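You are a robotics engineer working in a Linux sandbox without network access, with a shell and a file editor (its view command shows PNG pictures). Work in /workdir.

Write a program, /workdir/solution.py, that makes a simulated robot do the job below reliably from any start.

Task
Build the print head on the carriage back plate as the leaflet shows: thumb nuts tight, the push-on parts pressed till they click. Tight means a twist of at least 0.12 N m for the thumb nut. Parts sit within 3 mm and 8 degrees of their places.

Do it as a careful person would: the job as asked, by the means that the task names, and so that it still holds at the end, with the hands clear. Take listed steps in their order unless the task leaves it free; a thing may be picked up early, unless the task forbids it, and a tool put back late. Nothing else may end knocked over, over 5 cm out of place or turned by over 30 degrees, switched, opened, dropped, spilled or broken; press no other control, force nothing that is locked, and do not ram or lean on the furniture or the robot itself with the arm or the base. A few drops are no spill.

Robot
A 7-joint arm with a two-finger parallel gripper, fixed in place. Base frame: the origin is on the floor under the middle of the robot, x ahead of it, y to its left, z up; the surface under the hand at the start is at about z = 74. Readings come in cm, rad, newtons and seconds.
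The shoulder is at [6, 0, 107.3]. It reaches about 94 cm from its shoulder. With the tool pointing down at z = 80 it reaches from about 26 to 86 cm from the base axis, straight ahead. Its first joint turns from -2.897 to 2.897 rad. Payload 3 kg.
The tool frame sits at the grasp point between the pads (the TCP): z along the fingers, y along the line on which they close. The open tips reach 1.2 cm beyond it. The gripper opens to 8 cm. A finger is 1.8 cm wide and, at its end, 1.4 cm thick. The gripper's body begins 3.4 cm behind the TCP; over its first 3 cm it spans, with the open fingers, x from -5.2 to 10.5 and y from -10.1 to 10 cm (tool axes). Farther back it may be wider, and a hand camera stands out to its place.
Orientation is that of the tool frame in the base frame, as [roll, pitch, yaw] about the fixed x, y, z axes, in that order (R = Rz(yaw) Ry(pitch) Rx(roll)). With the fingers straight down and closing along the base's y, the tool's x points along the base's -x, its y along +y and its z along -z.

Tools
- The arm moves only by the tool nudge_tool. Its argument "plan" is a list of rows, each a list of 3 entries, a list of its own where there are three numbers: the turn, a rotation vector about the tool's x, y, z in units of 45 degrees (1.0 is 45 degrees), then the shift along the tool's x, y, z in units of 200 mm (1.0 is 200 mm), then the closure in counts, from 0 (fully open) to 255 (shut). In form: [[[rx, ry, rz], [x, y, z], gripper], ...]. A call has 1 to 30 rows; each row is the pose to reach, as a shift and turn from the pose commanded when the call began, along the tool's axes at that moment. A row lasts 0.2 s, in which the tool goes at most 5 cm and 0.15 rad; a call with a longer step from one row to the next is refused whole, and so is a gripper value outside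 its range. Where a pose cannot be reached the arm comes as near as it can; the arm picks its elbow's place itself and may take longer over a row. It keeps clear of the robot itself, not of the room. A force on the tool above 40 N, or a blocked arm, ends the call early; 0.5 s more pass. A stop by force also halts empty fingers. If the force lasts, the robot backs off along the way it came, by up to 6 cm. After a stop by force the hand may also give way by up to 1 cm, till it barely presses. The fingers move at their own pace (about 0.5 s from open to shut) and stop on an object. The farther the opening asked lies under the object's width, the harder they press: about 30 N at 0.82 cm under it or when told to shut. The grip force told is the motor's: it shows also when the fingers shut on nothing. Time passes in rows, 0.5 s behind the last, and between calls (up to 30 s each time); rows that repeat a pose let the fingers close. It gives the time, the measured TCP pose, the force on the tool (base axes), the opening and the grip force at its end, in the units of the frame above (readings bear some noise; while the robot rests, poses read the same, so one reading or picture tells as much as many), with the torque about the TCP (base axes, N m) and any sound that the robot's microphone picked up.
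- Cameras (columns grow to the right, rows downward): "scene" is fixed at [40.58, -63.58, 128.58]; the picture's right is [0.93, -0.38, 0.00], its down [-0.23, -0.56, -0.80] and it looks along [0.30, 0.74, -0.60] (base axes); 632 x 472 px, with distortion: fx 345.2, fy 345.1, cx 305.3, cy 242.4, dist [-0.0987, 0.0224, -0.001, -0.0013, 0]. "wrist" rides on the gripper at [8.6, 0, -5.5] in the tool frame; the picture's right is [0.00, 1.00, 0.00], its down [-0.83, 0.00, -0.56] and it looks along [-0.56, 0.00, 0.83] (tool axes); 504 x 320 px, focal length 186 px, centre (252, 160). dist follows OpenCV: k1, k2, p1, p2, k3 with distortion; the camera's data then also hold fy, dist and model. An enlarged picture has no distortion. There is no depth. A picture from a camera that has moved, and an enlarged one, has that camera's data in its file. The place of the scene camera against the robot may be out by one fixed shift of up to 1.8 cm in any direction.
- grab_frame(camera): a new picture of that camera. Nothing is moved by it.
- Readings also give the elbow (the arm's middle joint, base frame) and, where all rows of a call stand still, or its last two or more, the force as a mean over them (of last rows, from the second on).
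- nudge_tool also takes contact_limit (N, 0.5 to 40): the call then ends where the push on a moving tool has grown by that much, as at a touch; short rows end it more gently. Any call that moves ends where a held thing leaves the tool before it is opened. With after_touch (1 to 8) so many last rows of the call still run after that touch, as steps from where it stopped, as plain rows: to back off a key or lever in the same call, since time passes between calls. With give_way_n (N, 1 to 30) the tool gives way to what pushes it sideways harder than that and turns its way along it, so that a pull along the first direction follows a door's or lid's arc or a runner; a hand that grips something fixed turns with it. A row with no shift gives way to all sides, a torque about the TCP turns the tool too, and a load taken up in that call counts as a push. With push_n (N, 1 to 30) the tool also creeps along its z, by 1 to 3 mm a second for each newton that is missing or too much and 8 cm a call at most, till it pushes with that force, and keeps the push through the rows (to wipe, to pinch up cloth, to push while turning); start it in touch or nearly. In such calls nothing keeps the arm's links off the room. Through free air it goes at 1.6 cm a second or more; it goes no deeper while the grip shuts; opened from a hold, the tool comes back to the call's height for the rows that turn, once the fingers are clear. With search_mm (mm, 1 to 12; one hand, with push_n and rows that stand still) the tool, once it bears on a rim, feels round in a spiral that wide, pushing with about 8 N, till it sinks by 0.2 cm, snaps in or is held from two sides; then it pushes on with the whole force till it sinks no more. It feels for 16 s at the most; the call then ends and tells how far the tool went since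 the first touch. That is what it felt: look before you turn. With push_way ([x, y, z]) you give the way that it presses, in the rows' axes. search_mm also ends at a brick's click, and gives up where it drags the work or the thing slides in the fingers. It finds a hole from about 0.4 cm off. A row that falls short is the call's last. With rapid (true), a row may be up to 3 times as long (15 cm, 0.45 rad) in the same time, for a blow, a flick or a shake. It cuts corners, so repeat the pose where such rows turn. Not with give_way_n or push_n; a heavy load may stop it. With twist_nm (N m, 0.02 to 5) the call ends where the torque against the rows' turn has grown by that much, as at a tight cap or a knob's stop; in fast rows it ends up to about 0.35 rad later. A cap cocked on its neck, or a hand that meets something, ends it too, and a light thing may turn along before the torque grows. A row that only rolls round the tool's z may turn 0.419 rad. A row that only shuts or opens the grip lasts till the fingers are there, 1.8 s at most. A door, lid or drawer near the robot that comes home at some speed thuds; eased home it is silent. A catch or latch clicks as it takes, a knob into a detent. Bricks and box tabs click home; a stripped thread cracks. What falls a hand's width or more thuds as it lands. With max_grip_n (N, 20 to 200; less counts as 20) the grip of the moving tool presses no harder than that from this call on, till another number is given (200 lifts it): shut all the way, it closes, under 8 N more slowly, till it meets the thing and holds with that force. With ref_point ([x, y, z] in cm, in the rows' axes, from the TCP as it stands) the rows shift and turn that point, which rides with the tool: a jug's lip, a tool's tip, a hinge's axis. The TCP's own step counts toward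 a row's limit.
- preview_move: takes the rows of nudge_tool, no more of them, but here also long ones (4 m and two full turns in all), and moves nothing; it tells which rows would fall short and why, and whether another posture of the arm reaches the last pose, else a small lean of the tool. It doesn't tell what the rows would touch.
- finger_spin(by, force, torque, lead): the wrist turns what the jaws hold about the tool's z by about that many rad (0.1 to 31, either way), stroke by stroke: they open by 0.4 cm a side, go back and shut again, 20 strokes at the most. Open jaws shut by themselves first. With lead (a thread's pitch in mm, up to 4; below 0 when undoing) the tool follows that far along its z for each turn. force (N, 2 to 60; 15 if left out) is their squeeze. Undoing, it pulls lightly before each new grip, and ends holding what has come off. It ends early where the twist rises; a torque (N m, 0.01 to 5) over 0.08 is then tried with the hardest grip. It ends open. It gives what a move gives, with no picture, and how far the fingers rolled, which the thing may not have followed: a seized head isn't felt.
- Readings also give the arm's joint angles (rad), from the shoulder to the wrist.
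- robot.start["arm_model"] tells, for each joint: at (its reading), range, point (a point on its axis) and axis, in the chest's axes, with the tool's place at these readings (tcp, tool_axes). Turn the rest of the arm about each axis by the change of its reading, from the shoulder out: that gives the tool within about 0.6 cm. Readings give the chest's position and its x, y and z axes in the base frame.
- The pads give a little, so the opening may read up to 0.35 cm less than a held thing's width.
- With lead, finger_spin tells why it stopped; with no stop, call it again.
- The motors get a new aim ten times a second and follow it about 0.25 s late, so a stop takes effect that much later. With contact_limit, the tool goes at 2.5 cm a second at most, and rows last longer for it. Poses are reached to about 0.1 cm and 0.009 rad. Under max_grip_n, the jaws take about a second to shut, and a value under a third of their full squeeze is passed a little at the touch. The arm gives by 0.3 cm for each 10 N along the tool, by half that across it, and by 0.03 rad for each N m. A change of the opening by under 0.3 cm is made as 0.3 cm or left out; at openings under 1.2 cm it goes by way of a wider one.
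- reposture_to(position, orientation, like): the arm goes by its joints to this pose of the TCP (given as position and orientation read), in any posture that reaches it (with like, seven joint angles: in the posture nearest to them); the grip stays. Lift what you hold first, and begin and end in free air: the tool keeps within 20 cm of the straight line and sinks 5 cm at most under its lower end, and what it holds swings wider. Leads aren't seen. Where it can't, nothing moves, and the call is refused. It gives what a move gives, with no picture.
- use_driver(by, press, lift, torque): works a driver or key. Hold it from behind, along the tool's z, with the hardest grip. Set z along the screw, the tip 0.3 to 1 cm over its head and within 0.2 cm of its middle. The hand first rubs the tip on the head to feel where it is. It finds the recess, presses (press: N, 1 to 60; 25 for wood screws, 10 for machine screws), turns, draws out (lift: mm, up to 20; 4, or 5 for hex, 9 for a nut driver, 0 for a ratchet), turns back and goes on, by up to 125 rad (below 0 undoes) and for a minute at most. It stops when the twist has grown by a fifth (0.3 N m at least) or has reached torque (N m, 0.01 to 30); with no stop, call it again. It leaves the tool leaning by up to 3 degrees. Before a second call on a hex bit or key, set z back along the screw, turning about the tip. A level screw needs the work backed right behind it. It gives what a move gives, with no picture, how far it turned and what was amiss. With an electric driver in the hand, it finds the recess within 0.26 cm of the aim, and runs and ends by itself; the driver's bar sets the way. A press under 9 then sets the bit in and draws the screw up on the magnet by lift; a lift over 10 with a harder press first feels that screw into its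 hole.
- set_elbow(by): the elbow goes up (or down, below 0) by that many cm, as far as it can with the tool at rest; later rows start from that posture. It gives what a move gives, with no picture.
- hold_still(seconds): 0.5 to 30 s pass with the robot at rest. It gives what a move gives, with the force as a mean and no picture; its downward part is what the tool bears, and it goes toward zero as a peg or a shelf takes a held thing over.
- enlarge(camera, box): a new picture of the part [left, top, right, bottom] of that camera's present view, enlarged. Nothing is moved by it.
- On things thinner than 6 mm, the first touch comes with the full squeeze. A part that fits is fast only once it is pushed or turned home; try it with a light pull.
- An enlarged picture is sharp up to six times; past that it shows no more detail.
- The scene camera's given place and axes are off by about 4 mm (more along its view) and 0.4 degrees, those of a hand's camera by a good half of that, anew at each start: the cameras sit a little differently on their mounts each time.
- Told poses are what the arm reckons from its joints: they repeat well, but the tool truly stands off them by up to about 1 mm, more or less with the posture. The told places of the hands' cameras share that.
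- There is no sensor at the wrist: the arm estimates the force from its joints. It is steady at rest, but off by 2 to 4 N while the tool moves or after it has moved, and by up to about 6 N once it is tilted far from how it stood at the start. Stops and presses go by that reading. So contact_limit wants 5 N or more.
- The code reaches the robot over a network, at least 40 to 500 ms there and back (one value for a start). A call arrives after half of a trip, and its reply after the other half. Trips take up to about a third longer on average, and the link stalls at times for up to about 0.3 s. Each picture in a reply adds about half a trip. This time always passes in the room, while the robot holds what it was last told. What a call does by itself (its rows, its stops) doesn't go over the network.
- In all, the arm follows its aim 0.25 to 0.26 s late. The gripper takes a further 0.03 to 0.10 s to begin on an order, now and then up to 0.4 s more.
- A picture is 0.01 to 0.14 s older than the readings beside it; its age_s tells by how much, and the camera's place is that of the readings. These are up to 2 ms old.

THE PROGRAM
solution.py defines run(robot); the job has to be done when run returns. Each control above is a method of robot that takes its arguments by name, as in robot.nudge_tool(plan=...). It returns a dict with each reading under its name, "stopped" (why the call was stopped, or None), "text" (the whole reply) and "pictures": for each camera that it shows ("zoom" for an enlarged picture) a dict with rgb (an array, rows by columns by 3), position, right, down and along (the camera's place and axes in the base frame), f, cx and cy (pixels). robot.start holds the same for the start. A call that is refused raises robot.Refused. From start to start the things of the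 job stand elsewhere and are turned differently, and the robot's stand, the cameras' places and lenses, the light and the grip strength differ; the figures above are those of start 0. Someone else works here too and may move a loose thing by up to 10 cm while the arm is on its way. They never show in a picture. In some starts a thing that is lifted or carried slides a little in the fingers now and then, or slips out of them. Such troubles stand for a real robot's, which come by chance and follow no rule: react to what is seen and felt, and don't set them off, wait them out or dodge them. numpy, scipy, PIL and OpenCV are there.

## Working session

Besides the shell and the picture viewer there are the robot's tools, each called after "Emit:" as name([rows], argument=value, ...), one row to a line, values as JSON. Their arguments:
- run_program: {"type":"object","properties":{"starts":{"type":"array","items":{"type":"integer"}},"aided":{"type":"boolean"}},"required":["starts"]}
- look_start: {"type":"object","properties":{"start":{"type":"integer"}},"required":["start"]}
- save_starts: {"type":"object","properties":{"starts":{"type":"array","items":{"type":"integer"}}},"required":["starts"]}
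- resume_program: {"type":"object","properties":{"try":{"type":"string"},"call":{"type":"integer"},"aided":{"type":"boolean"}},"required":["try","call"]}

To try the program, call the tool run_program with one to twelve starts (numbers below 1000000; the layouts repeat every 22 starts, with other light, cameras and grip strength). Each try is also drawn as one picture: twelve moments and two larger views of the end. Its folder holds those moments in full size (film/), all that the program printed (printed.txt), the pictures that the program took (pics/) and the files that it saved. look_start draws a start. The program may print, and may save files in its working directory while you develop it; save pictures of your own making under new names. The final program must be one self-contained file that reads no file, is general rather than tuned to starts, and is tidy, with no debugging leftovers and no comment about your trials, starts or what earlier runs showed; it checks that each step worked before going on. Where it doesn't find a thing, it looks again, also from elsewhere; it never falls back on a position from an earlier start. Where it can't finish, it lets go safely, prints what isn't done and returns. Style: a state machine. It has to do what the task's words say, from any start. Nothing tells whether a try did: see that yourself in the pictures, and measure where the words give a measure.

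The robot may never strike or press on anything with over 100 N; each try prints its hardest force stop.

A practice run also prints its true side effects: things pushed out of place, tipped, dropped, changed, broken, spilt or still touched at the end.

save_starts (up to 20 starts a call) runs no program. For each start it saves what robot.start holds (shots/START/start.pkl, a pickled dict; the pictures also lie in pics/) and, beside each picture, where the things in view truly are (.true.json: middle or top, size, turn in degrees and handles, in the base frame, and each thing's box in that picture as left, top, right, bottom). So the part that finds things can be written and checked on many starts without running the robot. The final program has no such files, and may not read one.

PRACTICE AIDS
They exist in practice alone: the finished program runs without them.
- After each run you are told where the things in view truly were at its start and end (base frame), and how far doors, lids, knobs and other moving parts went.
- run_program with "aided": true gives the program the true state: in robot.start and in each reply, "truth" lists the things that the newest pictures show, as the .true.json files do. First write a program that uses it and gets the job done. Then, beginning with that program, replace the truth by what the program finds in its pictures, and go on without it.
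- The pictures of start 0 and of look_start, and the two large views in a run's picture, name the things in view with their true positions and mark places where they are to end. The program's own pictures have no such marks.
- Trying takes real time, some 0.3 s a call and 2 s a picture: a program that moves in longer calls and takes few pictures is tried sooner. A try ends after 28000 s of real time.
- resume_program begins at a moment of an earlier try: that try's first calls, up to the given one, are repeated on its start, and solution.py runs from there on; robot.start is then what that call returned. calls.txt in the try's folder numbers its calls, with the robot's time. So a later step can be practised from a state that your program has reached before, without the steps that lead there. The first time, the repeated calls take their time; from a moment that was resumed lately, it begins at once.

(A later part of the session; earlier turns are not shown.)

```bash
cd /workdir && cat src/a_geom.py src/b_shape.py src/c_parts.py
```

```text
import math
from dataclasses import dataclass
from functools import cache, cached_property

import cv2
import numpy as np
from scipy import ndimage
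from scipy.spatial import ConvexHull
from scipy.spatial.transform import Rotation

# ----------------------------------------------------------------------------------------------
# Rigid poses as 4 x 4 matrices; lengths in cm, angles in rad
# ----------------------------------------------------------------------------------------------

X, Y, Z = np.eye(3)
FULL_TURN = 2 * math.pi


def pose(position=(0, 0, 0), rotvec=(0, 0, 0)):
    result = np.eye(4)
    result[:3, :3] = cv2.Rodrigues(np.array(rotvec, float))[0]
    result[:3, 3] = position
    return result


def shift(x=0.0, y=0.0, z=0.0):
    return pose((x, y, z))


def turn(axis, angle):
    return pose(rotvec=axis * angle)


def inverse(frame):
    result = np.eye(4)
    result[:3, :3] = frame[:3, :3].T
    result[:3, 3] = -frame[:3, :3].T @ frame[:3, 3]
    return result


def apply(frame, points):
    return np.asarray(points, float) @ frame[:3, :3].T + frame[:3, 3]


def rotvec_of(frame):
    return Rotation.from_matrix(frame[:3, :3]).as_rotvec()


def yaw_of(frame):
    return math.atan2(frame[1, 0], frame[0, 0])


def wrap(angle, period=FULL_TURN):
    return (angle + period / 2) % period - period / 2


def unit(vectors):
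    vectors = np.asarray(vectors, float)
    return vectors / np.maximum(np.linalg.norm(vectors, axis=-1, keepdims=True), 1e-12)


def norm(vector):
    return float(np.linalg.norm(vector))


def nudged(frame, twist):
    """The frame shifted by twist[:3] and turned about its own origin by twist[3:], both in the parent's axes."""
    result = pose(rotvec=twist[3:]) @ frame
    result[:3, 3] = frame[:3, 3] + twist[:3]
    return result


def twist_between(start, end):
    return np.concatenate([end[:3, 3] - start[:3, 3], rotvec_of(end @ inverse(start))])


# ----------------------------------------------------------------------------------------------
# Shapes: convex solids that hide things, and the edges by which a part is found in a picture
# ----------------------------------------------------------------------------------------------


class Shape:
    def __init__(self, spacing=0.12, margin=0.03):
        self.spacing = spacing
        self.margin = margin
        self.solids = []
        self.barrels = []
        self.points = np.zeros((0, 3))
        self.tangents = np.zeros((0, 3))

    def _add_edge(self, points, tangents):
        self.points = np.vstack([self.points, points])
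        self.tangents = np.vstack([self.tangents, np.broadcast_to(tangents, points.shape)])

    def _along(self, start, end):
        count = max(2, round(norm(np.subtract(end, start)) / self.spacing))
        return np.linspace(start, end, count + 2)[1:-1]

    def line(self, start, end):
        self._add_edge(self._along(start, end), unit(np.subtract(end, start)))

    def outline(self, corners):
        for start, end in zip(corners, np.roll(corners, -1, axis=0)):
            self.line(start, end)

    @staticmethod
    def spokes(axis, count):
        first = unit(np.cross(axis, X if abs(axis[0]) < 0.9 else Y))
        angles = np.linspace(0, FULL_TURN, count, endpoint=False)[:, None]
        return np.cos(angles) * first + np.sin(angles) * np.cross(axis, first)

    def circle(self, centre, radius, axis=Z):
        spokes = self.spokes(axis, max(20, round(FULL_TURN * radius / self.spacing)))
        self._add_edge(centre + radius * spokes, np.cross(axis, spokes))

    def solid(self, corners, paint=None):
        corners = np.array(corners, float)
        planes = np.unique(ConvexHull(corners).equations.round(6), axis=0)
        self.solids.append((corners, planes, paint))

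    def prism(self, lower, upper, paint=None, edges=True):
        self.solid(np.vstack([lower, upper]), paint)
        if edges:
            self.outline(np.array(lower, float))
            self.outline(np.array(upper, float))
            for start, end in zip(lower, upper):
                self.line(start, end)

    def box(self, xs, ys, zs, paint=None, edges=True):
        self.prism(rectangle(xs, ys, zs[0]), rectangle(xs, ys, zs[1]), paint, edges)

    def barrel(self, start, end, radius, paint=None, end_radius=None, rims=(True, True), sides=True):
        """A cylinder or a cone."""
        start, end = np.array(start, float), np.array(end, float)
        end_radius = radius if end_radius is None else end_radius
        axis = unit(end - start)
        spokes = self.spokes(axis, 16)
        self.solid(np.vstack([start + radius * spokes, end + end_radius * spokes]), paint)
        for wanted, centre, size in zip(rims, (start, end), (radius, end_radius)):
            if wanted:
                self.circle(centre, size, axis)
        if sides:
            self.barrels.append((start, end, radius, end_radius))

    def pin(self, foot, height, radius, tip_radius, taper):
        shoulder, tip = np.add(foot, Z * (height - taper)), np.add(foot, Z * height)
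        self.barrel(foot, shoulder, radius, rims=(True, False))
        self.barrel(shoulder, tip, radius, end_radius=tip_radius, rims=(False, True), sides=False)

    def arch(self, outer, inner, depth, underside, top):
        """The edges of two legs under a bridge; the widths and the depth are taken from the middle."""
        half = [(inner, underside), (inner, 0), (outer, 0), (outer, top)]
        section = half + [(-x, z) for x, z in reversed(half)]
        for y in span(depth):
            self.outline(np.array([(x, y, z) for x, z in section]))
        for x, z in section:
            self.line((x, -depth, z), (x, depth, z))

    def edges_from(self, eye):
        """Points and tangents of the fixed edges and of the barrels' outlines, seen from a point."""
        points, tangents = [self.points], [self.tangents]
        for start, end, radius, end_radius in self.barrels:
            axis, length = unit(end - start), norm(end - start)
            height = (eye - start) @ axis
            outward = eye - start - height * axis
            cosine = (radius + (end_radius - radius) * height / length) / max(norm(outward), 1e-9)
            if abs(cosine) < 0.9:
                for side in (-1, 1):
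                    spoke = cosine * unit(outward) + side * math.sqrt(1 - cosine**2) * np.cross(axis, unit(outward))
                    foot, head = start + radius * spoke, end + end_radius * spoke
                    points.append(self._along(foot, head))
                    tangents.append(np.broadcast_to(unit(head - foot), points[-1].shape))
        return np.vstack(points), np.vstack(tangents)

    def hides(self, points, eye, margin=-0.015):
        """Which of the points are out of sight from the eye."""
        hidden = np.zeros(len(points), bool)
        for _, planes, _ in self.solids:
            at_point = points @ planes[:, :3].T + planes[:, 3] - margin
            rate = (planes[:, :3] @ eye + planes[:, 3] - margin) - at_point
            crossing = -at_point / np.where(np.abs(rate) < 1e-9, 1e-9, rate)
            enters = np.where(rate <= -1e-9, crossing, 0).max(axis=1).clip(min=0)
            leaves = np.where(rate > -1e-9, crossing, 1).min(axis=1).clip(max=1)
            hidden |= enters < leaves
        return hidden

    @property
    def corners(self):
        return np.vstack([corners for corners, _, _ in self.solids])


def rectangle(xs, ys, z):
    return np.array([(xs[0], ys[0], z), (xs[1], ys[0], z), (xs[1], ys[1], z), (xs[0], ys[1], z)], float)


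def span(half, middle=0.0):
    return middle - half, middle + half



# ----------------------------------------------------------------------------------------------
# The parts. Each has its origin in the middle of its underside; all axes agree in the built head.
# ----------------------------------------------------------------------------------------------

SIDES = (-1, 1)
STUDS = [(-4.6, 3.5), (4.6, 3.5), (-5.6, -2.5), (5.6, -2.5)]
STUD_TOP = 5.02
FAN_PINS = [(1.6 * right, 1.6 * ahead) for right in SIDES for ahead in SIDES]


def jig_shape():
    """The back plate with its studs, lying in its holder."""
    shape = Shape(0.25)
    shape.box(span(8.8), span(5.2, 0.5), (0, 0.3), "grey")
    shape.box(span(7.37), span(4.78, 0.5), (0.3, 0.95), "grey", edges=False)
    shape.outline(rectangle(span(7.37), span(4.78, 0.5), 1.0))
    shape.outline(rectangle(span(6.94), span(4.33, 0.5), 1.0))
    shape.spacing = 0.1
    for x, y in STUDS:
        shape.pin((x, y, 0.95), STUD_TOP - 0.95, 0.245, 0.155, 0.2)
        shape.circle(np.array([math.copysign(8.12, x), 0.5 + math.copysign(4, y), 0.44]), 0.34)
    return shape


def ring_shape(radius, height, bore, paint):
    shape = Shape(0.09)
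    shape.barrel((0, 0, 0), (0, 0, height), radius, paint)
    for z in (0, height):
        shape.circle(Z * z, bore)
    return shape


def wheel_shape():
    shape = Shape(0.11)
    shape.barrel(Z * 0.22, Z * 0.78, 1.2, "black")
    for shoulder, face in ((0.22, 0), (0.78, 1)):
        shape.barrel(Z * shoulder, Z * face, 1.2, end_radius=0.97, rims=(False, True), sides=False)
        for radius in (0.265, 0.41, 0.667, 0.8):
            shape.circle(Z * face, radius)
    return shape


def plate_shape():
    top = 1.03
    shape = Shape(0.3)
    shape.box(span(6.8), span(4.9), (0.6, top), "orange")
    shape.spacing = 0.11
    for x, y in STUDS:
        shape.circle(np.array([x, y, top]), 0.29)
        shape.barrel((x, y, 0), (x, y, 0.6), 0.5, rims=(False, False), sides=False)
    for side in SIDES:
        shape.pin((1.7 * side, 3.3, top), 1.2, 0.235, 0.1, 0.25)
        shape.pin((1.75 * side, 0.5, top), 1.2, 0.235, 0.1, 0.25)
        for foot, tip, taper, height in (
            ((span(0.265, 2.7 * side), span(0.265, -3.3)), (span(0.125, 2.7 * side), span(0.125, -3.3)), 0.3, 0.97),
            (((0.64 * side, 1.06 * side), span(0.25, 3.3)), ((0.78 * side, 1.06 * side), span(0.114, 3.3)), 0.2, 1.72),
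        ):
            shape.box(*foot, (top, top + height - taper))
            shape.prism(rectangle(*foot, top + height - taper), rectangle(*tip, top + height))
    return shape


def hot_end_shape():
    def on_axis(y):
        return np.array([0, y, 1.1])

    shape = Shape(0.14)
    shape.box(span(1.08), (-3.5, -2.27), (0.02, 2.18), "red")
    shape.barrel(on_axis(-4.1), on_axis(-3.5), 0.3, rims=(False, False), sides=False)
    shape.barrel(on_axis(-1.67), on_axis(1.78), 1.07, rims=(False, False), sides=False)
    for fin in range(11):
        for y in span(0.07, -1.6 + 0.331 * fin):
            shape.circle(on_axis(y), 1.1, Y)
    shape.barrel(on_axis(2.05), on_axis(2.45), 0.8)
    shape.barrel(on_axis(2.45), on_axis(3.05), 0.6, rims=(False, False))
    shape.barrel(on_axis(3.05), on_axis(3.46), 0.8)
    shape.barrel(on_axis(4.15), on_axis(4.26), 0.49, sides=False)
    return shape


def clamp_shape():
    shape = Shape(0.11)
    for side in SIDES:
        shape.box((1.155 * side, 2.24 * side), span(0.47), (0, 2.03), "teal", edges=False)
        shape.circle(X * 1.7 * side, 0.275)
    shape.box(span(2.24), span(0.47), (2.03, 2.58), "teal", edges=False)
    shape.box(span(1.155), span(0.22), (1.75, 2.03), "teal")
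    shape.arch(2.24, 1.155, 0.47, 2.03, 2.58)
    return shape


def duct_shape(side, paint):
    """side tells toward which end of x the spout points."""
    shape = Shape(0.1)
    shape.box(span(0.75), span(1.1), (0, 2.2), paint)
    root = [(0.75 * side, y, z) for y, z, _ in rectangle((-1.1, 0.1), (0.4, 1.8), 0)]
    mouth = [(1.8 * side, y, z) for y, z, _ in rectangle((-0.95, -0.35), (0.8, 1.4), 0)]
    shape.prism(root, mouth, paint)
    return shape


def shroud_shape():
    shape = Shape(0.14)
    for side in SIDES:
        shape.box((1.25 * side, 2.25 * side), span(2), (0, 2.6), "blue", edges=False)
    shape.box(span(2.25), span(2), (2.6, 2.9), "blue", edges=False)
    shape.arch(2.25, 1.25, 2, 2.6, 2.9)
    shape.circle(Z * 2.9, 1.2)
    for x, y in FAN_PINS:
        shape.pin((x, y, 2.9), 1.66, 0.16, 0.07, 0.2)
    return shape


def frame_shape(height, rings, paint):
    """The square frame of the fan or of its guard."""
    shape = Shape(0.14)
    shape.box(span(2), span(2), (0, height), paint)
    for radius in rings:
        shape.circle(Z * height, radius)
    shape.circle(Z * 0, rings[-1])
    for x, y in FAN_PINS:
        for z in (0, height):
            shape.circle(np.array([x, y, z]), 0.217)
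    return shape


@dataclass
class Grip:
    axis: np.ndarray  # the fingers close along it
    width: float
    point: tuple  # where the fingertips are on the upright part
    mounts: bool = True  # whether the fingers have room on the print head with it


@dataclass(eq=False)
class Kind:
    name: str
    shape: Shape
    paint: str
    period: float  # the turn about z after which it is the same; 0 if it is round
    grips: tuple = ()
    lies: tuple = ()  # the turns about x and y, in quarters, by which it may lie other than upright

    @cached_property
    def middle(self):
        corners = self.shape.corners
        return (corners.min(axis=0) + corners.max(axis=0)) / 2

    @cached_property
    def radius(self):
        return float(np.linalg.norm(self.shape.corners - self.middle, axis=1).max())

    @cached_property
    def painted(self):
        return np.vstack([corners for corners, _, paint in self.shape.solids if paint == self.paint])

    @cached_property
    def rests(self):
        """The ways to lie on the level of the origin, upright first."""
        turns = [pose(rotvec=np.array([*quarters, 0]) * math.pi / 2) for quarters in ((0, 0), *self.lies)]
        return [shift(z=-apply(one, self.shape.corners)[:, 2].min()) @ one for one in turns]


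@dataclass(eq=False)
class Thing:
    kind: Kind
    frame: np.ndarray
    share: float = 1.0

    @property
    def middle(self):
        return apply(self.frame, self.kind.middle)

    @property
    def corners(self):
        return apply(self.frame, self.kind.shape.corners)

    @property
    def upright(self):
        return self.frame[2, 2] > 0.94


ON_RIM = ((1, 0),)
ON_SIDE = ((1, 0), (0, 1), (2, 0))
ON_ANY_SIDE = (*ON_SIDE, (-1, 0), (0, -1))
DUCT_GRIPS = (Grip(Y, 2.2, (0, 0, 0.8)), Grip(X, 1.5, (0, 1.15, 0.6), mounts=False))
SHROUD_GRIPS = (Grip(X, 4.5, (0, 0, 1.4)), Grip(Y, 4.0, (0, 0, 1.8), mounts=False))
FRAME_GRIPS = (Grip(X, 4.0, (0, 0, 0.15)), Grip(Y, 4.0, (0, 0, 0.15)))
GUARD_RINGS = (0.754, 0.94, 1.255, 1.437, 1.806)

JIG = Kind("back plate", jig_shape(), "grey", FULL_TURN)
SPACER = Kind("spacer", ring_shape(0.6, 1.0, 0.265, "steel"), "steel", 0, (Grip(X, 1.2, (0, 0, 0.22)),), ON_RIM)
WHEEL = Kind("wheel", wheel_shape(), "black", 0, (Grip(X, 2.4, (0, 0, 0.15)),), ON_RIM)
PLATE = Kind("front plate", plate_shape(), "orange", FULL_TURN, (Grip(X, 3.97, (0, 0.5, 1.18)),))
NUT = Kind("thumb nut", ring_shape(0.98, 1.3, 0.275, "brass"), "brass", 0, (Grip(X, 2.0, (0, 0, 0.35)),), ON_RIM)
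HOT_END = Kind("hot end", hot_end_shape(), "red", FULL_TURN, (Grip(X, 2.2, (0, 1.3, 0.4)),))
CLAMP = Kind("clamp", clamp_shape(), "teal", math.pi, (Grip(X, 4.48, (0, 0, 1.5)), Grip(Y, 0.94, (0, 0, 1.5), False)), ON_SIDE)
YELLOW_DUCT = Kind("yellow duct", duct_shape(1, "yellow"), "yellow", FULL_TURN, DUCT_GRIPS, ON_ANY_SIDE)
GREEN_DUCT = Kind("green duct", duct_shape(-1, "green"), "green", FULL_TURN, DUCT_GRIPS, ON_ANY_SIDE)
SHROUD = Kind("shroud", shroud_shape(), "blue", math.pi, SHROUD_GRIPS, ON_SIDE)
FAN = Kind("fan", frame_shape(1.0, (0.81, 1.85), "black"), "black", math.pi / 2, FRAME_GRIPS, ON_SIDE[::2])
GUARD = Kind("guard", frame_shape(0.8, GUARD_RINGS, "steel"), "steel", math.pi / 2, FRAME_GRIPS, ON_SIDE[::2])
KINDS = (PLATE, HOT_END, SHROUD, GUARD, FAN, CLAMP, GREEN_DUCT, WHEEL, NUT, YELLOW_DUCT, SPACER)


@dataclass(eq=False)
class Step:
    """One part of the leaflet: it is lowered onto pins of its base."""

    kind: Kind
    base: Kind
    seat: tuple  # its place in the frame of the base
    pins: list  # where the tips of the pins are, seen from above in the frame of the base
    entry: float  # how far above its seat it meets them
    clicks: bool = False
    thing: Thing = None  # the part, once it is there


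def leaflet():
    steps = []
    for kind, z in ((SPACER, 0.95), (WHEEL, 1.95)):
        steps += [Step(kind, JIG, (*stud, z), [stud], STUD_TOP - z) for stud in STUDS]
    steps.append(Step(PLATE, JIG, (0, 0, 2.95), STUDS, STUD_TOP - 2.95))
    steps += [Step(NUT, JIG, (*stud, 3.98), [stud], STUD_TOP - 3.98) for stud in STUDS]
    return steps + [
        Step(HOT_END, PLATE, (0, 0.55, 1.03), [(-1.7, 3.3), (1.7, 3.3)], 1.5),
        Step(CLAMP, PLATE, (0, 3.3, 1.03), [(-1.7, 3.3), (1.7, 3.3)], 1.2, clicks=True),
        Step(YELLOW_DUCT, PLATE, (-2.7, -3.3, 1.03), [(-2.7, -3.3)], 0.97, clicks=True),
        Step(GREEN_DUCT, PLATE, (2.7, -3.3, 1.03), [(2.7, -3.3)], 0.97, clicks=True),
        Step(SHROUD, PLATE, (0, 0.5, 1.03), [(-1.75, 0.5), (1.75, 0.5)], 1.2, clicks=True),
        Step(FAN, SHROUD, (0, 0, 2.9), FAN_PINS, 1.66, clicks=True),
        Step(GUARD, SHROUD, (0, 0, 3.9), FAN_PINS, 0.66, clicks=True),
    ]


# ----------------------------------------------------------------------------------------------
# The hand, in the tool's frame
# ----------------------------------------------------------------------------------------------


def finger_shape(opening):
    shape = Shape(0.06, margin=0.1)
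    for side in SIDES:

        def out(*distances):
            return [side * (opening / 2 + distance) for distance in distances]

        shape.box(span(0.88), out(-0.1, 1.43), (-0.54, 1.0), edges=False)
        shape.prism(rectangle(span(0.9), out(0.8, 1.6), -0.54), rectangle(span(1.1), out(1.8, 2.8), -2.3), edges=False)
        for x, z, reach in ((0.88, -0.543, (0.1, 0.75)), (0.88, 0.959, (0.25, 0.8)), (-0.88, -0.543, (0, 0.6))):
            shape.line(*[(x + 0.001 * x, y, z + 0.001 * z) for y in out(*reach)])
        for y in out(0.933, 1.426):
            shape.line((0.881, y, -0.5), (0.881, y, 0.85))
    return shape


def surface(lower, upper, step):
    """Points on the faces of a solid that lies between two rectangles."""
    counts = [max(2, math.ceil(norm(edge) / step) + 1) for edge in (lower[1] - lower[0], lower[3] - lower[0], upper[0] - lower[0])]
    weights = np.stack(np.meshgrid(*(np.linspace(0, 1, count) for count in counts)), axis=-1).reshape(-1, 3)
    first, second, up = weights[((weights == 0) | (weights == 1)).any(axis=1)].T[..., None]
    low, high = (end[0] + first * (end[1] - end[0]) + second * (end[3] - end[0]) for end in (lower, upper))
    return low + up * (high - low)


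@cache
def hand_points(opening):
    """Points on the hand, and the room that each is to keep below it."""
    pieces = [
        (rectangle(span(2.6), span(10.1), -3.4), rectangle(span(3.2), span(10.1), -6), 0.6, 0.4),
        (rectangle((-5.2, -3), span(3.5), -4.5), rectangle((-5.2, -3), span(3.5), -6), 0.8, 0.4),
        (rectangle((6.8, 9.6), span(1.6), -3.4), rectangle((6.8, 10.6), span(1.6), -5), 0.6, 0.3),
        (rectangle((3, 7), span(0.6), -5.5), rectangle((3, 7), span(0.6), -6), 0.8, 0.4),
        (rectangle(span(5.2), span(10.1), -10), rectangle(span(5.2), span(5.2), -25), 2.5, 1.0),
    ]
    for side in SIDES:
        tip, knee, root = (side * (opening / 2 + np.array(ends)) for ends in ((0, 1.43), (0.8, 1.6), (1.8, 2.8)))
        pieces.append((rectangle(span(0.9), tip, 1.2), rectangle(span(0.9), tip, -0.55), 0.35, 0))
        pieces.append((rectangle(span(0.9), knee, -0.55), rectangle(span(1.1), root, -2.3), 0.45, 0.2))
    clouds = [surface(lower, upper, step) for lower, upper, step, _ in pieces]
    return np.vstack(clouds), np.concatenate([np.full(len(cloud), piece[3]) for cloud, piece in zip(clouds, pieces)])
```

```bash
cd /workdir && cat src/d_fit.py src/e_find.py
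```

```text
# ----------------------------------------------------------------------------------------------
# Pictures, and fitting shapes to the edges in them
# ----------------------------------------------------------------------------------------------

WEAKEST_EDGE = 2.5
PIXEL_SPREAD = 1.5
DIRECTIONS = 8


def disc(radius):
    size = 2 * round(radius) + 1
    return cv2.getStructuringElement(cv2.MORPH_ELLIPSE, (size, size))


def lattice(step, reaches):
    """Points at even steps that reach so far from zero along x, y and z."""
    axes = [step * np.arange(-round(reach / step), round(reach / step) + 1) for reach in reaches]
    return np.stack(np.meshgrid(*axes), axis=-1).reshape(-1, 3)


def camera_pose(data):
    left, _, right = np.linalg.svd(np.array([data["right"], data["down"], data["along"]]).T)
    frame = pose(data["position"])
    frame[:3, :3] = left @ right
    return frame


def sample(image, pixels):
    pixels = np.asarray(pixels, np.float32)
    return cv2.remap(image, pixels[..., 0], pixels[..., 1], cv2.INTER_LINEAR, borderMode=cv2.BORDER_REPLICATE)


class Picture:
    """A picture of the hand camera; blockers are (shape, camera_from_shape) of things known to be in view."""

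    def __init__(self, data, tool, mount, blockers=()):
        self.rgb = np.asarray(data["rgb"])
        self.focal = data["f"]
        self.centre = np.array([data["cx"], data["cy"]]) - 0.5
        self.size = np.array(self.rgb.shape[1::-1])
        self.tool = tool
        self.camera = tool @ mount
        self.blockers = list(blockers)
        self._spread_maps = {}

    @cached_property
    def gradients(self):
        tone = cv2.GaussianBlur(np.sqrt(self.rgb.astype(np.float32) + 8), (0, 0), 1.0)
        slopes = [cv2.Sobel(tone, cv2.CV_32F, dx, 1 - dx, scale=1 / 8) for dx in (1, 0)]
        grain = np.median(np.linalg.norm(slopes[0], axis=2)) + 0.004
        return [slope / grain for slope in slopes]

    @cached_property
    def edge_maps(self):
        """For each of some directions, how sure it is that an edge runs across it: from 0 to 1 for each pixel."""
        right, down = self.gradients
        xx, xy, yy = ((first * second).sum(axis=2) for first, second in ((right, right), (right, down), (down, down)))
        maps = []
        for angle in np.arange(DIRECTIONS) * math.pi / DIRECTIONS:
            cos, sin = math.cos(angle), math.sin(angle)
            across = np.abs(cos * cos * xx + 2 * cos * sin * xy + sin * sin * yy)
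            strength = np.maximum(np.sqrt(across) - 1.2 * np.sqrt(np.abs(xx + yy - across)) - 1.5, 0)
            maps.append(strength / (strength + 4))
        return maps

    def match(self, shape, frame, offsets, tolerance):
        """How well the shape's edges lie on the picture's within tolerance, if camera_from_shape is shifted by each offset."""
        points, _, normals = self.visible_edges(shape, frame, margin=-40)
        if len(points) < 10:
            return np.zeros(len(offsets))
        every = slice(None, None, math.ceil(len(points) / 160))
        radius = int(np.clip(round(tolerance * self.focal / frame[2, 3]), 1, 20))
        if radius not in self._spread_maps:
            spread = [cv2.GaussianBlur(cv2.dilate(one, disc(radius)), (0, 0), radius / 2) for one in self.edge_maps]
            self._spread_maps[radius] = np.pad(spread, ((0, 0), (1, 1), (1, 1)), constant_values=0.2)
        directions = np.round(np.arctan2(normals[every, 1], normals[every, 0]) * DIRECTIONS / math.pi).astype(int) % DIRECTIONS
        moved = (apply(frame, points[every]) + offsets[:, None]).astype(np.float32)
        columns, rows = np.moveaxis(np.clip(self.pixels(moved) + 1.5, 0, self.size + 1).astype(int), 2, 0)
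        return self._spread_maps[radius][directions, rows, columns].mean(axis=1)

    def pixels(self, points):
        """Pixels of points that are given in the camera's frame."""
        return self.centre + self.focal * points[..., :2] / np.maximum(points[..., 2:], 0.1)

    def project(self, points):
        return self.pixels(apply(inverse(self.camera), points))

    def inside(self, pixels, margin=0):
        return ((pixels >= margin) & (pixels <= self.size - 1 - margin)).all(axis=-1)

    def onto_level(self, pixels, height):
        """Where the rays through the pixels meet a level plane."""
        flat = (np.asarray(pixels, float) - self.centre) / self.focal
        rays = np.concatenate([flat, np.ones_like(flat[..., :1])], axis=-1) @ self.camera[:3, :3].T
        return self.camera[:3, 3] + rays * (height - self.camera[2, 3]) / np.minimum(rays[..., 2:], -1e-3)

    def visible_edges(self, shape, frame, margin=3):
        """The shape's edge points in view, with their pixels and normals; frame is camera_from_shape."""
        eye = inverse(frame)[:3, 3]
        points, tangents = shape.edges_from(eye)
        pixels = self.pixels(apply(frame, points))
        along = self.pixels(apply(frame, points + 0.01 * tangents)) - pixels
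        keep = self.inside(pixels, margin) & (np.linalg.norm(along, axis=1) > 0.002 * self.focal / norm(eye))
        keep[keep] = ~shape.hides(points[keep], eye)
        for blocker, place in self.blockers:
            back = inverse(place)
            keep[keep] = ~blocker.hides(apply(back @ frame, points[keep]), back[:3, 3], blocker.margin)
        return points[keep], pixels[keep], unit(along[keep])[:, ::-1] * (1, -1)

    def edge_strength(self, pixels, normals):
        """How much the picture changes across the given directions and not along them, in units of its grain."""
        right, down = (sample(slope, pixels) for slope in self.gradients)
        nx, ny = normals[..., :1], normals[..., 1:]
        across = np.linalg.norm(right * nx + down * ny, axis=-1)
        return np.maximum(across - 0.6 * np.linalg.norm(down * nx - right * ny, axis=-1), 0)

    def nearest_edges(self, pixels, normals, reach):
        """Offset along each normal to the likeliest edge within reach, and the weight that it deserves."""
        steps = np.arange(-math.ceil(reach) - 1, math.ceil(reach) + 2, dtype=np.float32)
        strength = self.edge_strength(pixels[:, None] + steps[:, None] * normals[:, None], normals[:, None])
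        before, middle, after = strength[:, :-2], strength[:, 1:-1], strength[:, 2:]
        peaks = (middle >= before) & (middle > after) & (middle > WEAKEST_EDGE)
        score = peaks * np.sqrt(np.minimum(middle, 40)) * np.exp(-((steps[1:-1] / reach) ** 2))
        rows, best = np.arange(len(pixels)), score.argmax(axis=1)
        before, middle, after = before[rows, best], middle[rows, best], after[rows, best]
        offsets = steps[1:-1][best] + 0.5 * (after - before) / np.maximum(2 * middle - before - after, 1e-6)
        found = peaks[rows, best]
        return np.where(found, offsets, 0), found * middle**2 / (middle**2 + (2 * WEAKEST_EDGE) ** 2)


@dataclass
class Fit:
    state: np.ndarray
    spread: np.ndarray
    shares: list
    counts: list
    frame: np.ndarray = None

    @property
    def share(self):
        """The part of all edge points in view that lie on an edge of their picture."""
        return float(np.dot(self.shares, self.counts) / max(sum(self.counts), 1))


def fit_edges(sights, frames_of, spreads, start=None, reaches=(10, 7, 5, 3, 2, 2)):
    """Finds the state that lays each (picture, shape) of sights on its edges.

    frames_of(state) gives camera_from_shape for each sight; spreads tell how far from zero the state is expected.
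    """
    spreads = np.asarray(spreads, float)
    state = np.zeros(len(spreads)) if start is None else np.array(start, float)
    for reach in reaches:
        matches = []
        for (picture, shape), frame in zip(sights, frames_of(state)):
            points, pixels, normals = picture.visible_edges(shape, frame)
            offsets, weights = picture.nearest_edges(pixels, normals, reach) if len(points) else (np.zeros(0),) * 2
            matches.append((points, normals, (pixels * normals).sum(axis=1) + offsets, weights))

        def misfits(trial):
            return [
                (picture.pixels(apply(frame, points)) * normals).sum(axis=1) - goals
                for (picture, _), frame, (points, normals, goals, _) in zip(sights, frames_of(trial), matches)
            ]

        misfit = np.concatenate(misfits(state))
        trust = np.concatenate([match[3] for match in matches])
        slopes = np.stack([np.concatenate(misfits(state + step)) - misfit for step in np.eye(len(state)) * 1e-4], 1) / 1e-4
        step = np.zeros(len(state))
        for scale in (0.7, 0.5, 0.35, 0.3):
            weights = trust / (1 + ((misfit + slopes @ step) / (scale * reach)) ** 2) ** 2 / PIXEL_SPREAD**2
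            normal = slopes.T @ (slopes * weights[:, None]) + np.diag(spreads**-2)
            step = -np.linalg.solve(normal, slopes.T @ (weights * misfit) + state / spreads**2)
        state = state + step
    hits = [(np.abs(misfit) < 1.2) & (match[3] > 0) for misfit, match in zip(misfits(state), matches)]
    shares = [float(hit.mean()) if len(hit) else 0.0 for hit in hits]
    return Fit(state, np.sqrt(np.diag(np.linalg.inv(normal))), shares, [len(hit) for hit in hits])


# ----------------------------------------------------------------------------------------------
# Finding things on the bench
# ----------------------------------------------------------------------------------------------

TABLE = 74.0


def tints_of(picture):
    """Lightness, redness and blueness of each pixel, as logarithms, against those of the bench's wood."""
    red, green, blue = np.moveaxis(np.log(cv2.GaussianBlur(picture.rgb.astype(np.float32), (0, 0), 0.8) + 8), 2, 0)
    tints = np.dstack([green, red - green, blue - green])
    wood = np.array([np.median(green), 0.16, -0.3])
    for tolerance in (0.22, 0.12, 0.08):
        near = np.linalg.norm((tints - wood) * (0.15, 1, 1), axis=2) < tolerance
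        if near.any():
            wood = np.median(tints[near], axis=0)
    return tints - wood.astype(np.float32)


def jig_guesses(picture):
    """Poses of grey rectangles of about the jig's size."""
    cell = 0.25
    corner = picture.camera[:2, 3] - 60
    grid = corner + cell * np.dstack(np.mgrid[:480, :480][::-1])
    pixels = picture.project(np.dstack([grid, np.full(grid.shape[:2], TABLE + 0.5)]))
    tints = sample(tints_of(picture), pixels)
    grey = picture.inside(pixels) & (tints[..., 2] > 0.17) & (np.abs(tints[..., 1] + 0.15) < 0.2)
    grey = cv2.morphologyEx(ndimage.binary_fill_holes(grey).astype(np.uint8), cv2.MORPH_OPEN, disc(3 / cell))
    for contour in cv2.findContours(grey, cv2.RETR_EXTERNAL, cv2.CHAIN_APPROX_NONE)[0]:
        centre, (length, width), degrees = cv2.minAreaRect(contour)
        if length < width:
            length, width, degrees = width, length, degrees + 90
        if abs(length * cell - 17.6) < 3 and abs(width * cell - 10.4) < 2.5:
            yield pose((*(corner + cell * np.array(centre)), TABLE), Z * math.radians(degrees))


def fit_pose(pictures, shape, frame, spreads=(1, 1, 0.05, 0.002, 0.002, 0.3), reaches=(10, 7, 5, 3, 2, 2)):
    """Fits a thing that stands still; the spreads are those of its shift and turn in the base frame."""
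    backs = [inverse(picture.camera) for picture in pictures]
    sights = [(picture, shape) for picture in pictures]
    fit = fit_edges(sights, lambda state: [back @ nudged(frame, state) for back in backs], spreads, reaches=reaches)
    fit.frame = nudged(frame, fit.state)
    return fit


# Least and most lightness, redness and blueness of each paint
PAINTS = {
    "orange": ((-1.4, 0.22, -1.3), (0.5, 0.8, -0.08)),
    "red": ((-2.2, 0.5, -0.08), (0.1, 2.0, 0.7)),
    "teal": ((-1.6, -2.0, 0.1), (0.6, -0.42, 0.56)),
    "green": ((-1.6, -2.0, -0.6), (0.6, -0.42, 0.14)),
    "blue": ((-2.0, -2.0, 0.5), (0.4, -0.28, 2.0)),
    "yellow": ((-1.4, -0.2, -4.0), (0.9, 0.3, -0.4)),
    "brass": ((-1.4, -0.2, -1.3), (1.2, 0.25, -0.2)),
    "black": ((-4.0, -0.36, -0.05), (-0.65, 0.25, 0.7)),
    "steel": ((-0.7, -0.32, 0.09), (1.2, 0.04, 0.5)),
}


def grown(mask, radius):
    return cv2.dilate(mask.astype(np.uint8), disc(radius)) > 0


def silhouette(picture, thing, paint=None):
    mask = np.zeros(picture.size[::-1], np.uint8)
    for corners, _, own in thing.kind.shape.solids:
        if paint in (None, own):
            pixels = np.clip(picture.project(apply(thing.frame, corners)), -9999, 9999)
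            cv2.fillConvexPoly(mask, cv2.convexHull(pixels.round().astype(np.int32)), 1)
    return mask > 0


def patches(picture, mask, kind, level):
    """Pixels at which the mask has a patch of about the size of the kind's painted body, the clearest first."""
    distance = norm(picture.onto_level(picture.size / 2, level) - picture.camera[:3, 3])
    radius = math.sqrt(np.ptp(kind.painted[:, :2], axis=0).prod() / math.pi) * picture.focal / distance
    shrink = min(1.0, 6 / radius)
    small = cv2.resize(mask.astype(np.float32), None, fx=shrink, fy=shrink, interpolation=cv2.INTER_AREA)
    core, around = (cv2.GaussianBlur(small, (0, 0), width * radius * shrink, borderType=cv2.BORDER_CONSTANT) for width in (0.6, 1.5))
    response = core - around
    rows, columns = np.nonzero((response > 0.16) & (response == cv2.dilate(response, disc(radius * shrink))))
    order = np.argsort(-response[rows, columns])
    return np.minimum((np.column_stack([columns, rows])[order] + 0.5) / shrink - 0.5, picture.size - 1)


def search(picture, shape, frames, reach, step, spreads):
    """The best fit of the shape within reach, sideways, of any of the frames."""
    back = inverse(picture.camera)
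    offsets = lattice(step, (reach, reach, 0))
    scores = np.array([picture.match(shape, back @ frame, offsets @ back[:3, :3].T, 0.7 * step) for frame in frames])
    best = np.argsort(-scores.max(axis=1))[:3]
    starts = [shift(*offsets[scores[index].argmax()]) @ frames[index] for index in best]
    pixels = max(3.0, 1.5 * step * picture.focal / norm((back @ frames[0])[:3, 3]))
    fits = [fit_pose([picture], shape, start, spreads, (*np.geomspace(pixels, 2, 4), 2)) for start in starts]
    return max(fits, key=lambda fit: fit.share)


LYING = (0.5, 0.5, 0.02, 0.002, 0.002, 0.2)


def identify(picture, kind, pixel, rests, level):
    """The kind's best fit to the patch at the pixel."""
    reach = 0.3 * kind.radius + 0.3
    step = max(0.1, reach / 6)
    anchor = (kind.painted.min(axis=0) + kind.painted.max(axis=0)) / 2
    fits = []
    for rest in rests:
        period = kind.period if abs(rest[2, 2]) > 0.9 else FULL_TURN
        count = max(1, math.ceil(period * kind.radius / step / 2))
        spot = picture.onto_level(pixel, level + apply(rest, anchor)[2])
        turned = [turn(Z, period * index / count) @ rest for index in range(count)]
        frames = [shift(*(spot - apply(frame, anchor))) @ frame for frame in turned]
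        fits.append(search(picture, kind.shape, frames, reach, step, LYING))
    best = max(fits, key=lambda fit: fit.share)
    return Thing(kind, best.frame, best.share)


def bare_wood(tints):
    return (np.hypot(tints[..., 1], tints[..., 2]) < 0.11 + 0.08 * np.abs(tints[..., 0])) & (tints[..., 0] > -1.2)


def detect(picture, known=(), kinds=KINDS, any_way=False, level=TABLE):
    """The parts in the picture besides the known ones, and the (kind, place) of patches that stay unexplained."""
    tints = tints_of(picture)
    wood = bare_wood(tints)
    taken = np.zeros(picture.size[::-1], bool)
    for thing in known:
        taken |= grown(silhouette(picture, thing), 3)
    found, hints = [], []
    for kind in kinds:
        low, high = PAINTS[kind.paint]
        mask = ndimage.binary_fill_holes(((tints > low) & (tints < high)).all(axis=2) & ~taken) & ~taken
        for pixel in patches(picture, mask, kind, level):
            place = picture.onto_level(pixel, level + 1)
            around = picture.project(place + (kind.radius + 0.6) * Shape.spokes(Z, 24))
            if taken[round(pixel[1]), round(pixel[0])] or sample((wood | taken).astype(np.float32), around[None]).mean() < 0.4:
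                continue
            thing = identify(picture, kind, pixel, kind.rests if any_way else kind.rests[: 1 + (kind is CLAMP)], level)
            body = silhouette(picture, thing, kind.paint)
            seen = picture.inside(picture.project(thing.corners), 2).mean()
            if thing.share > 0.56 and seen > 0.7 and mask[body].mean() > 0.25:
                found.append(thing)
                taken |= grown(silhouette(picture, thing), 3)
            else:
                hints.append((kind, place))
    return found, hints
```

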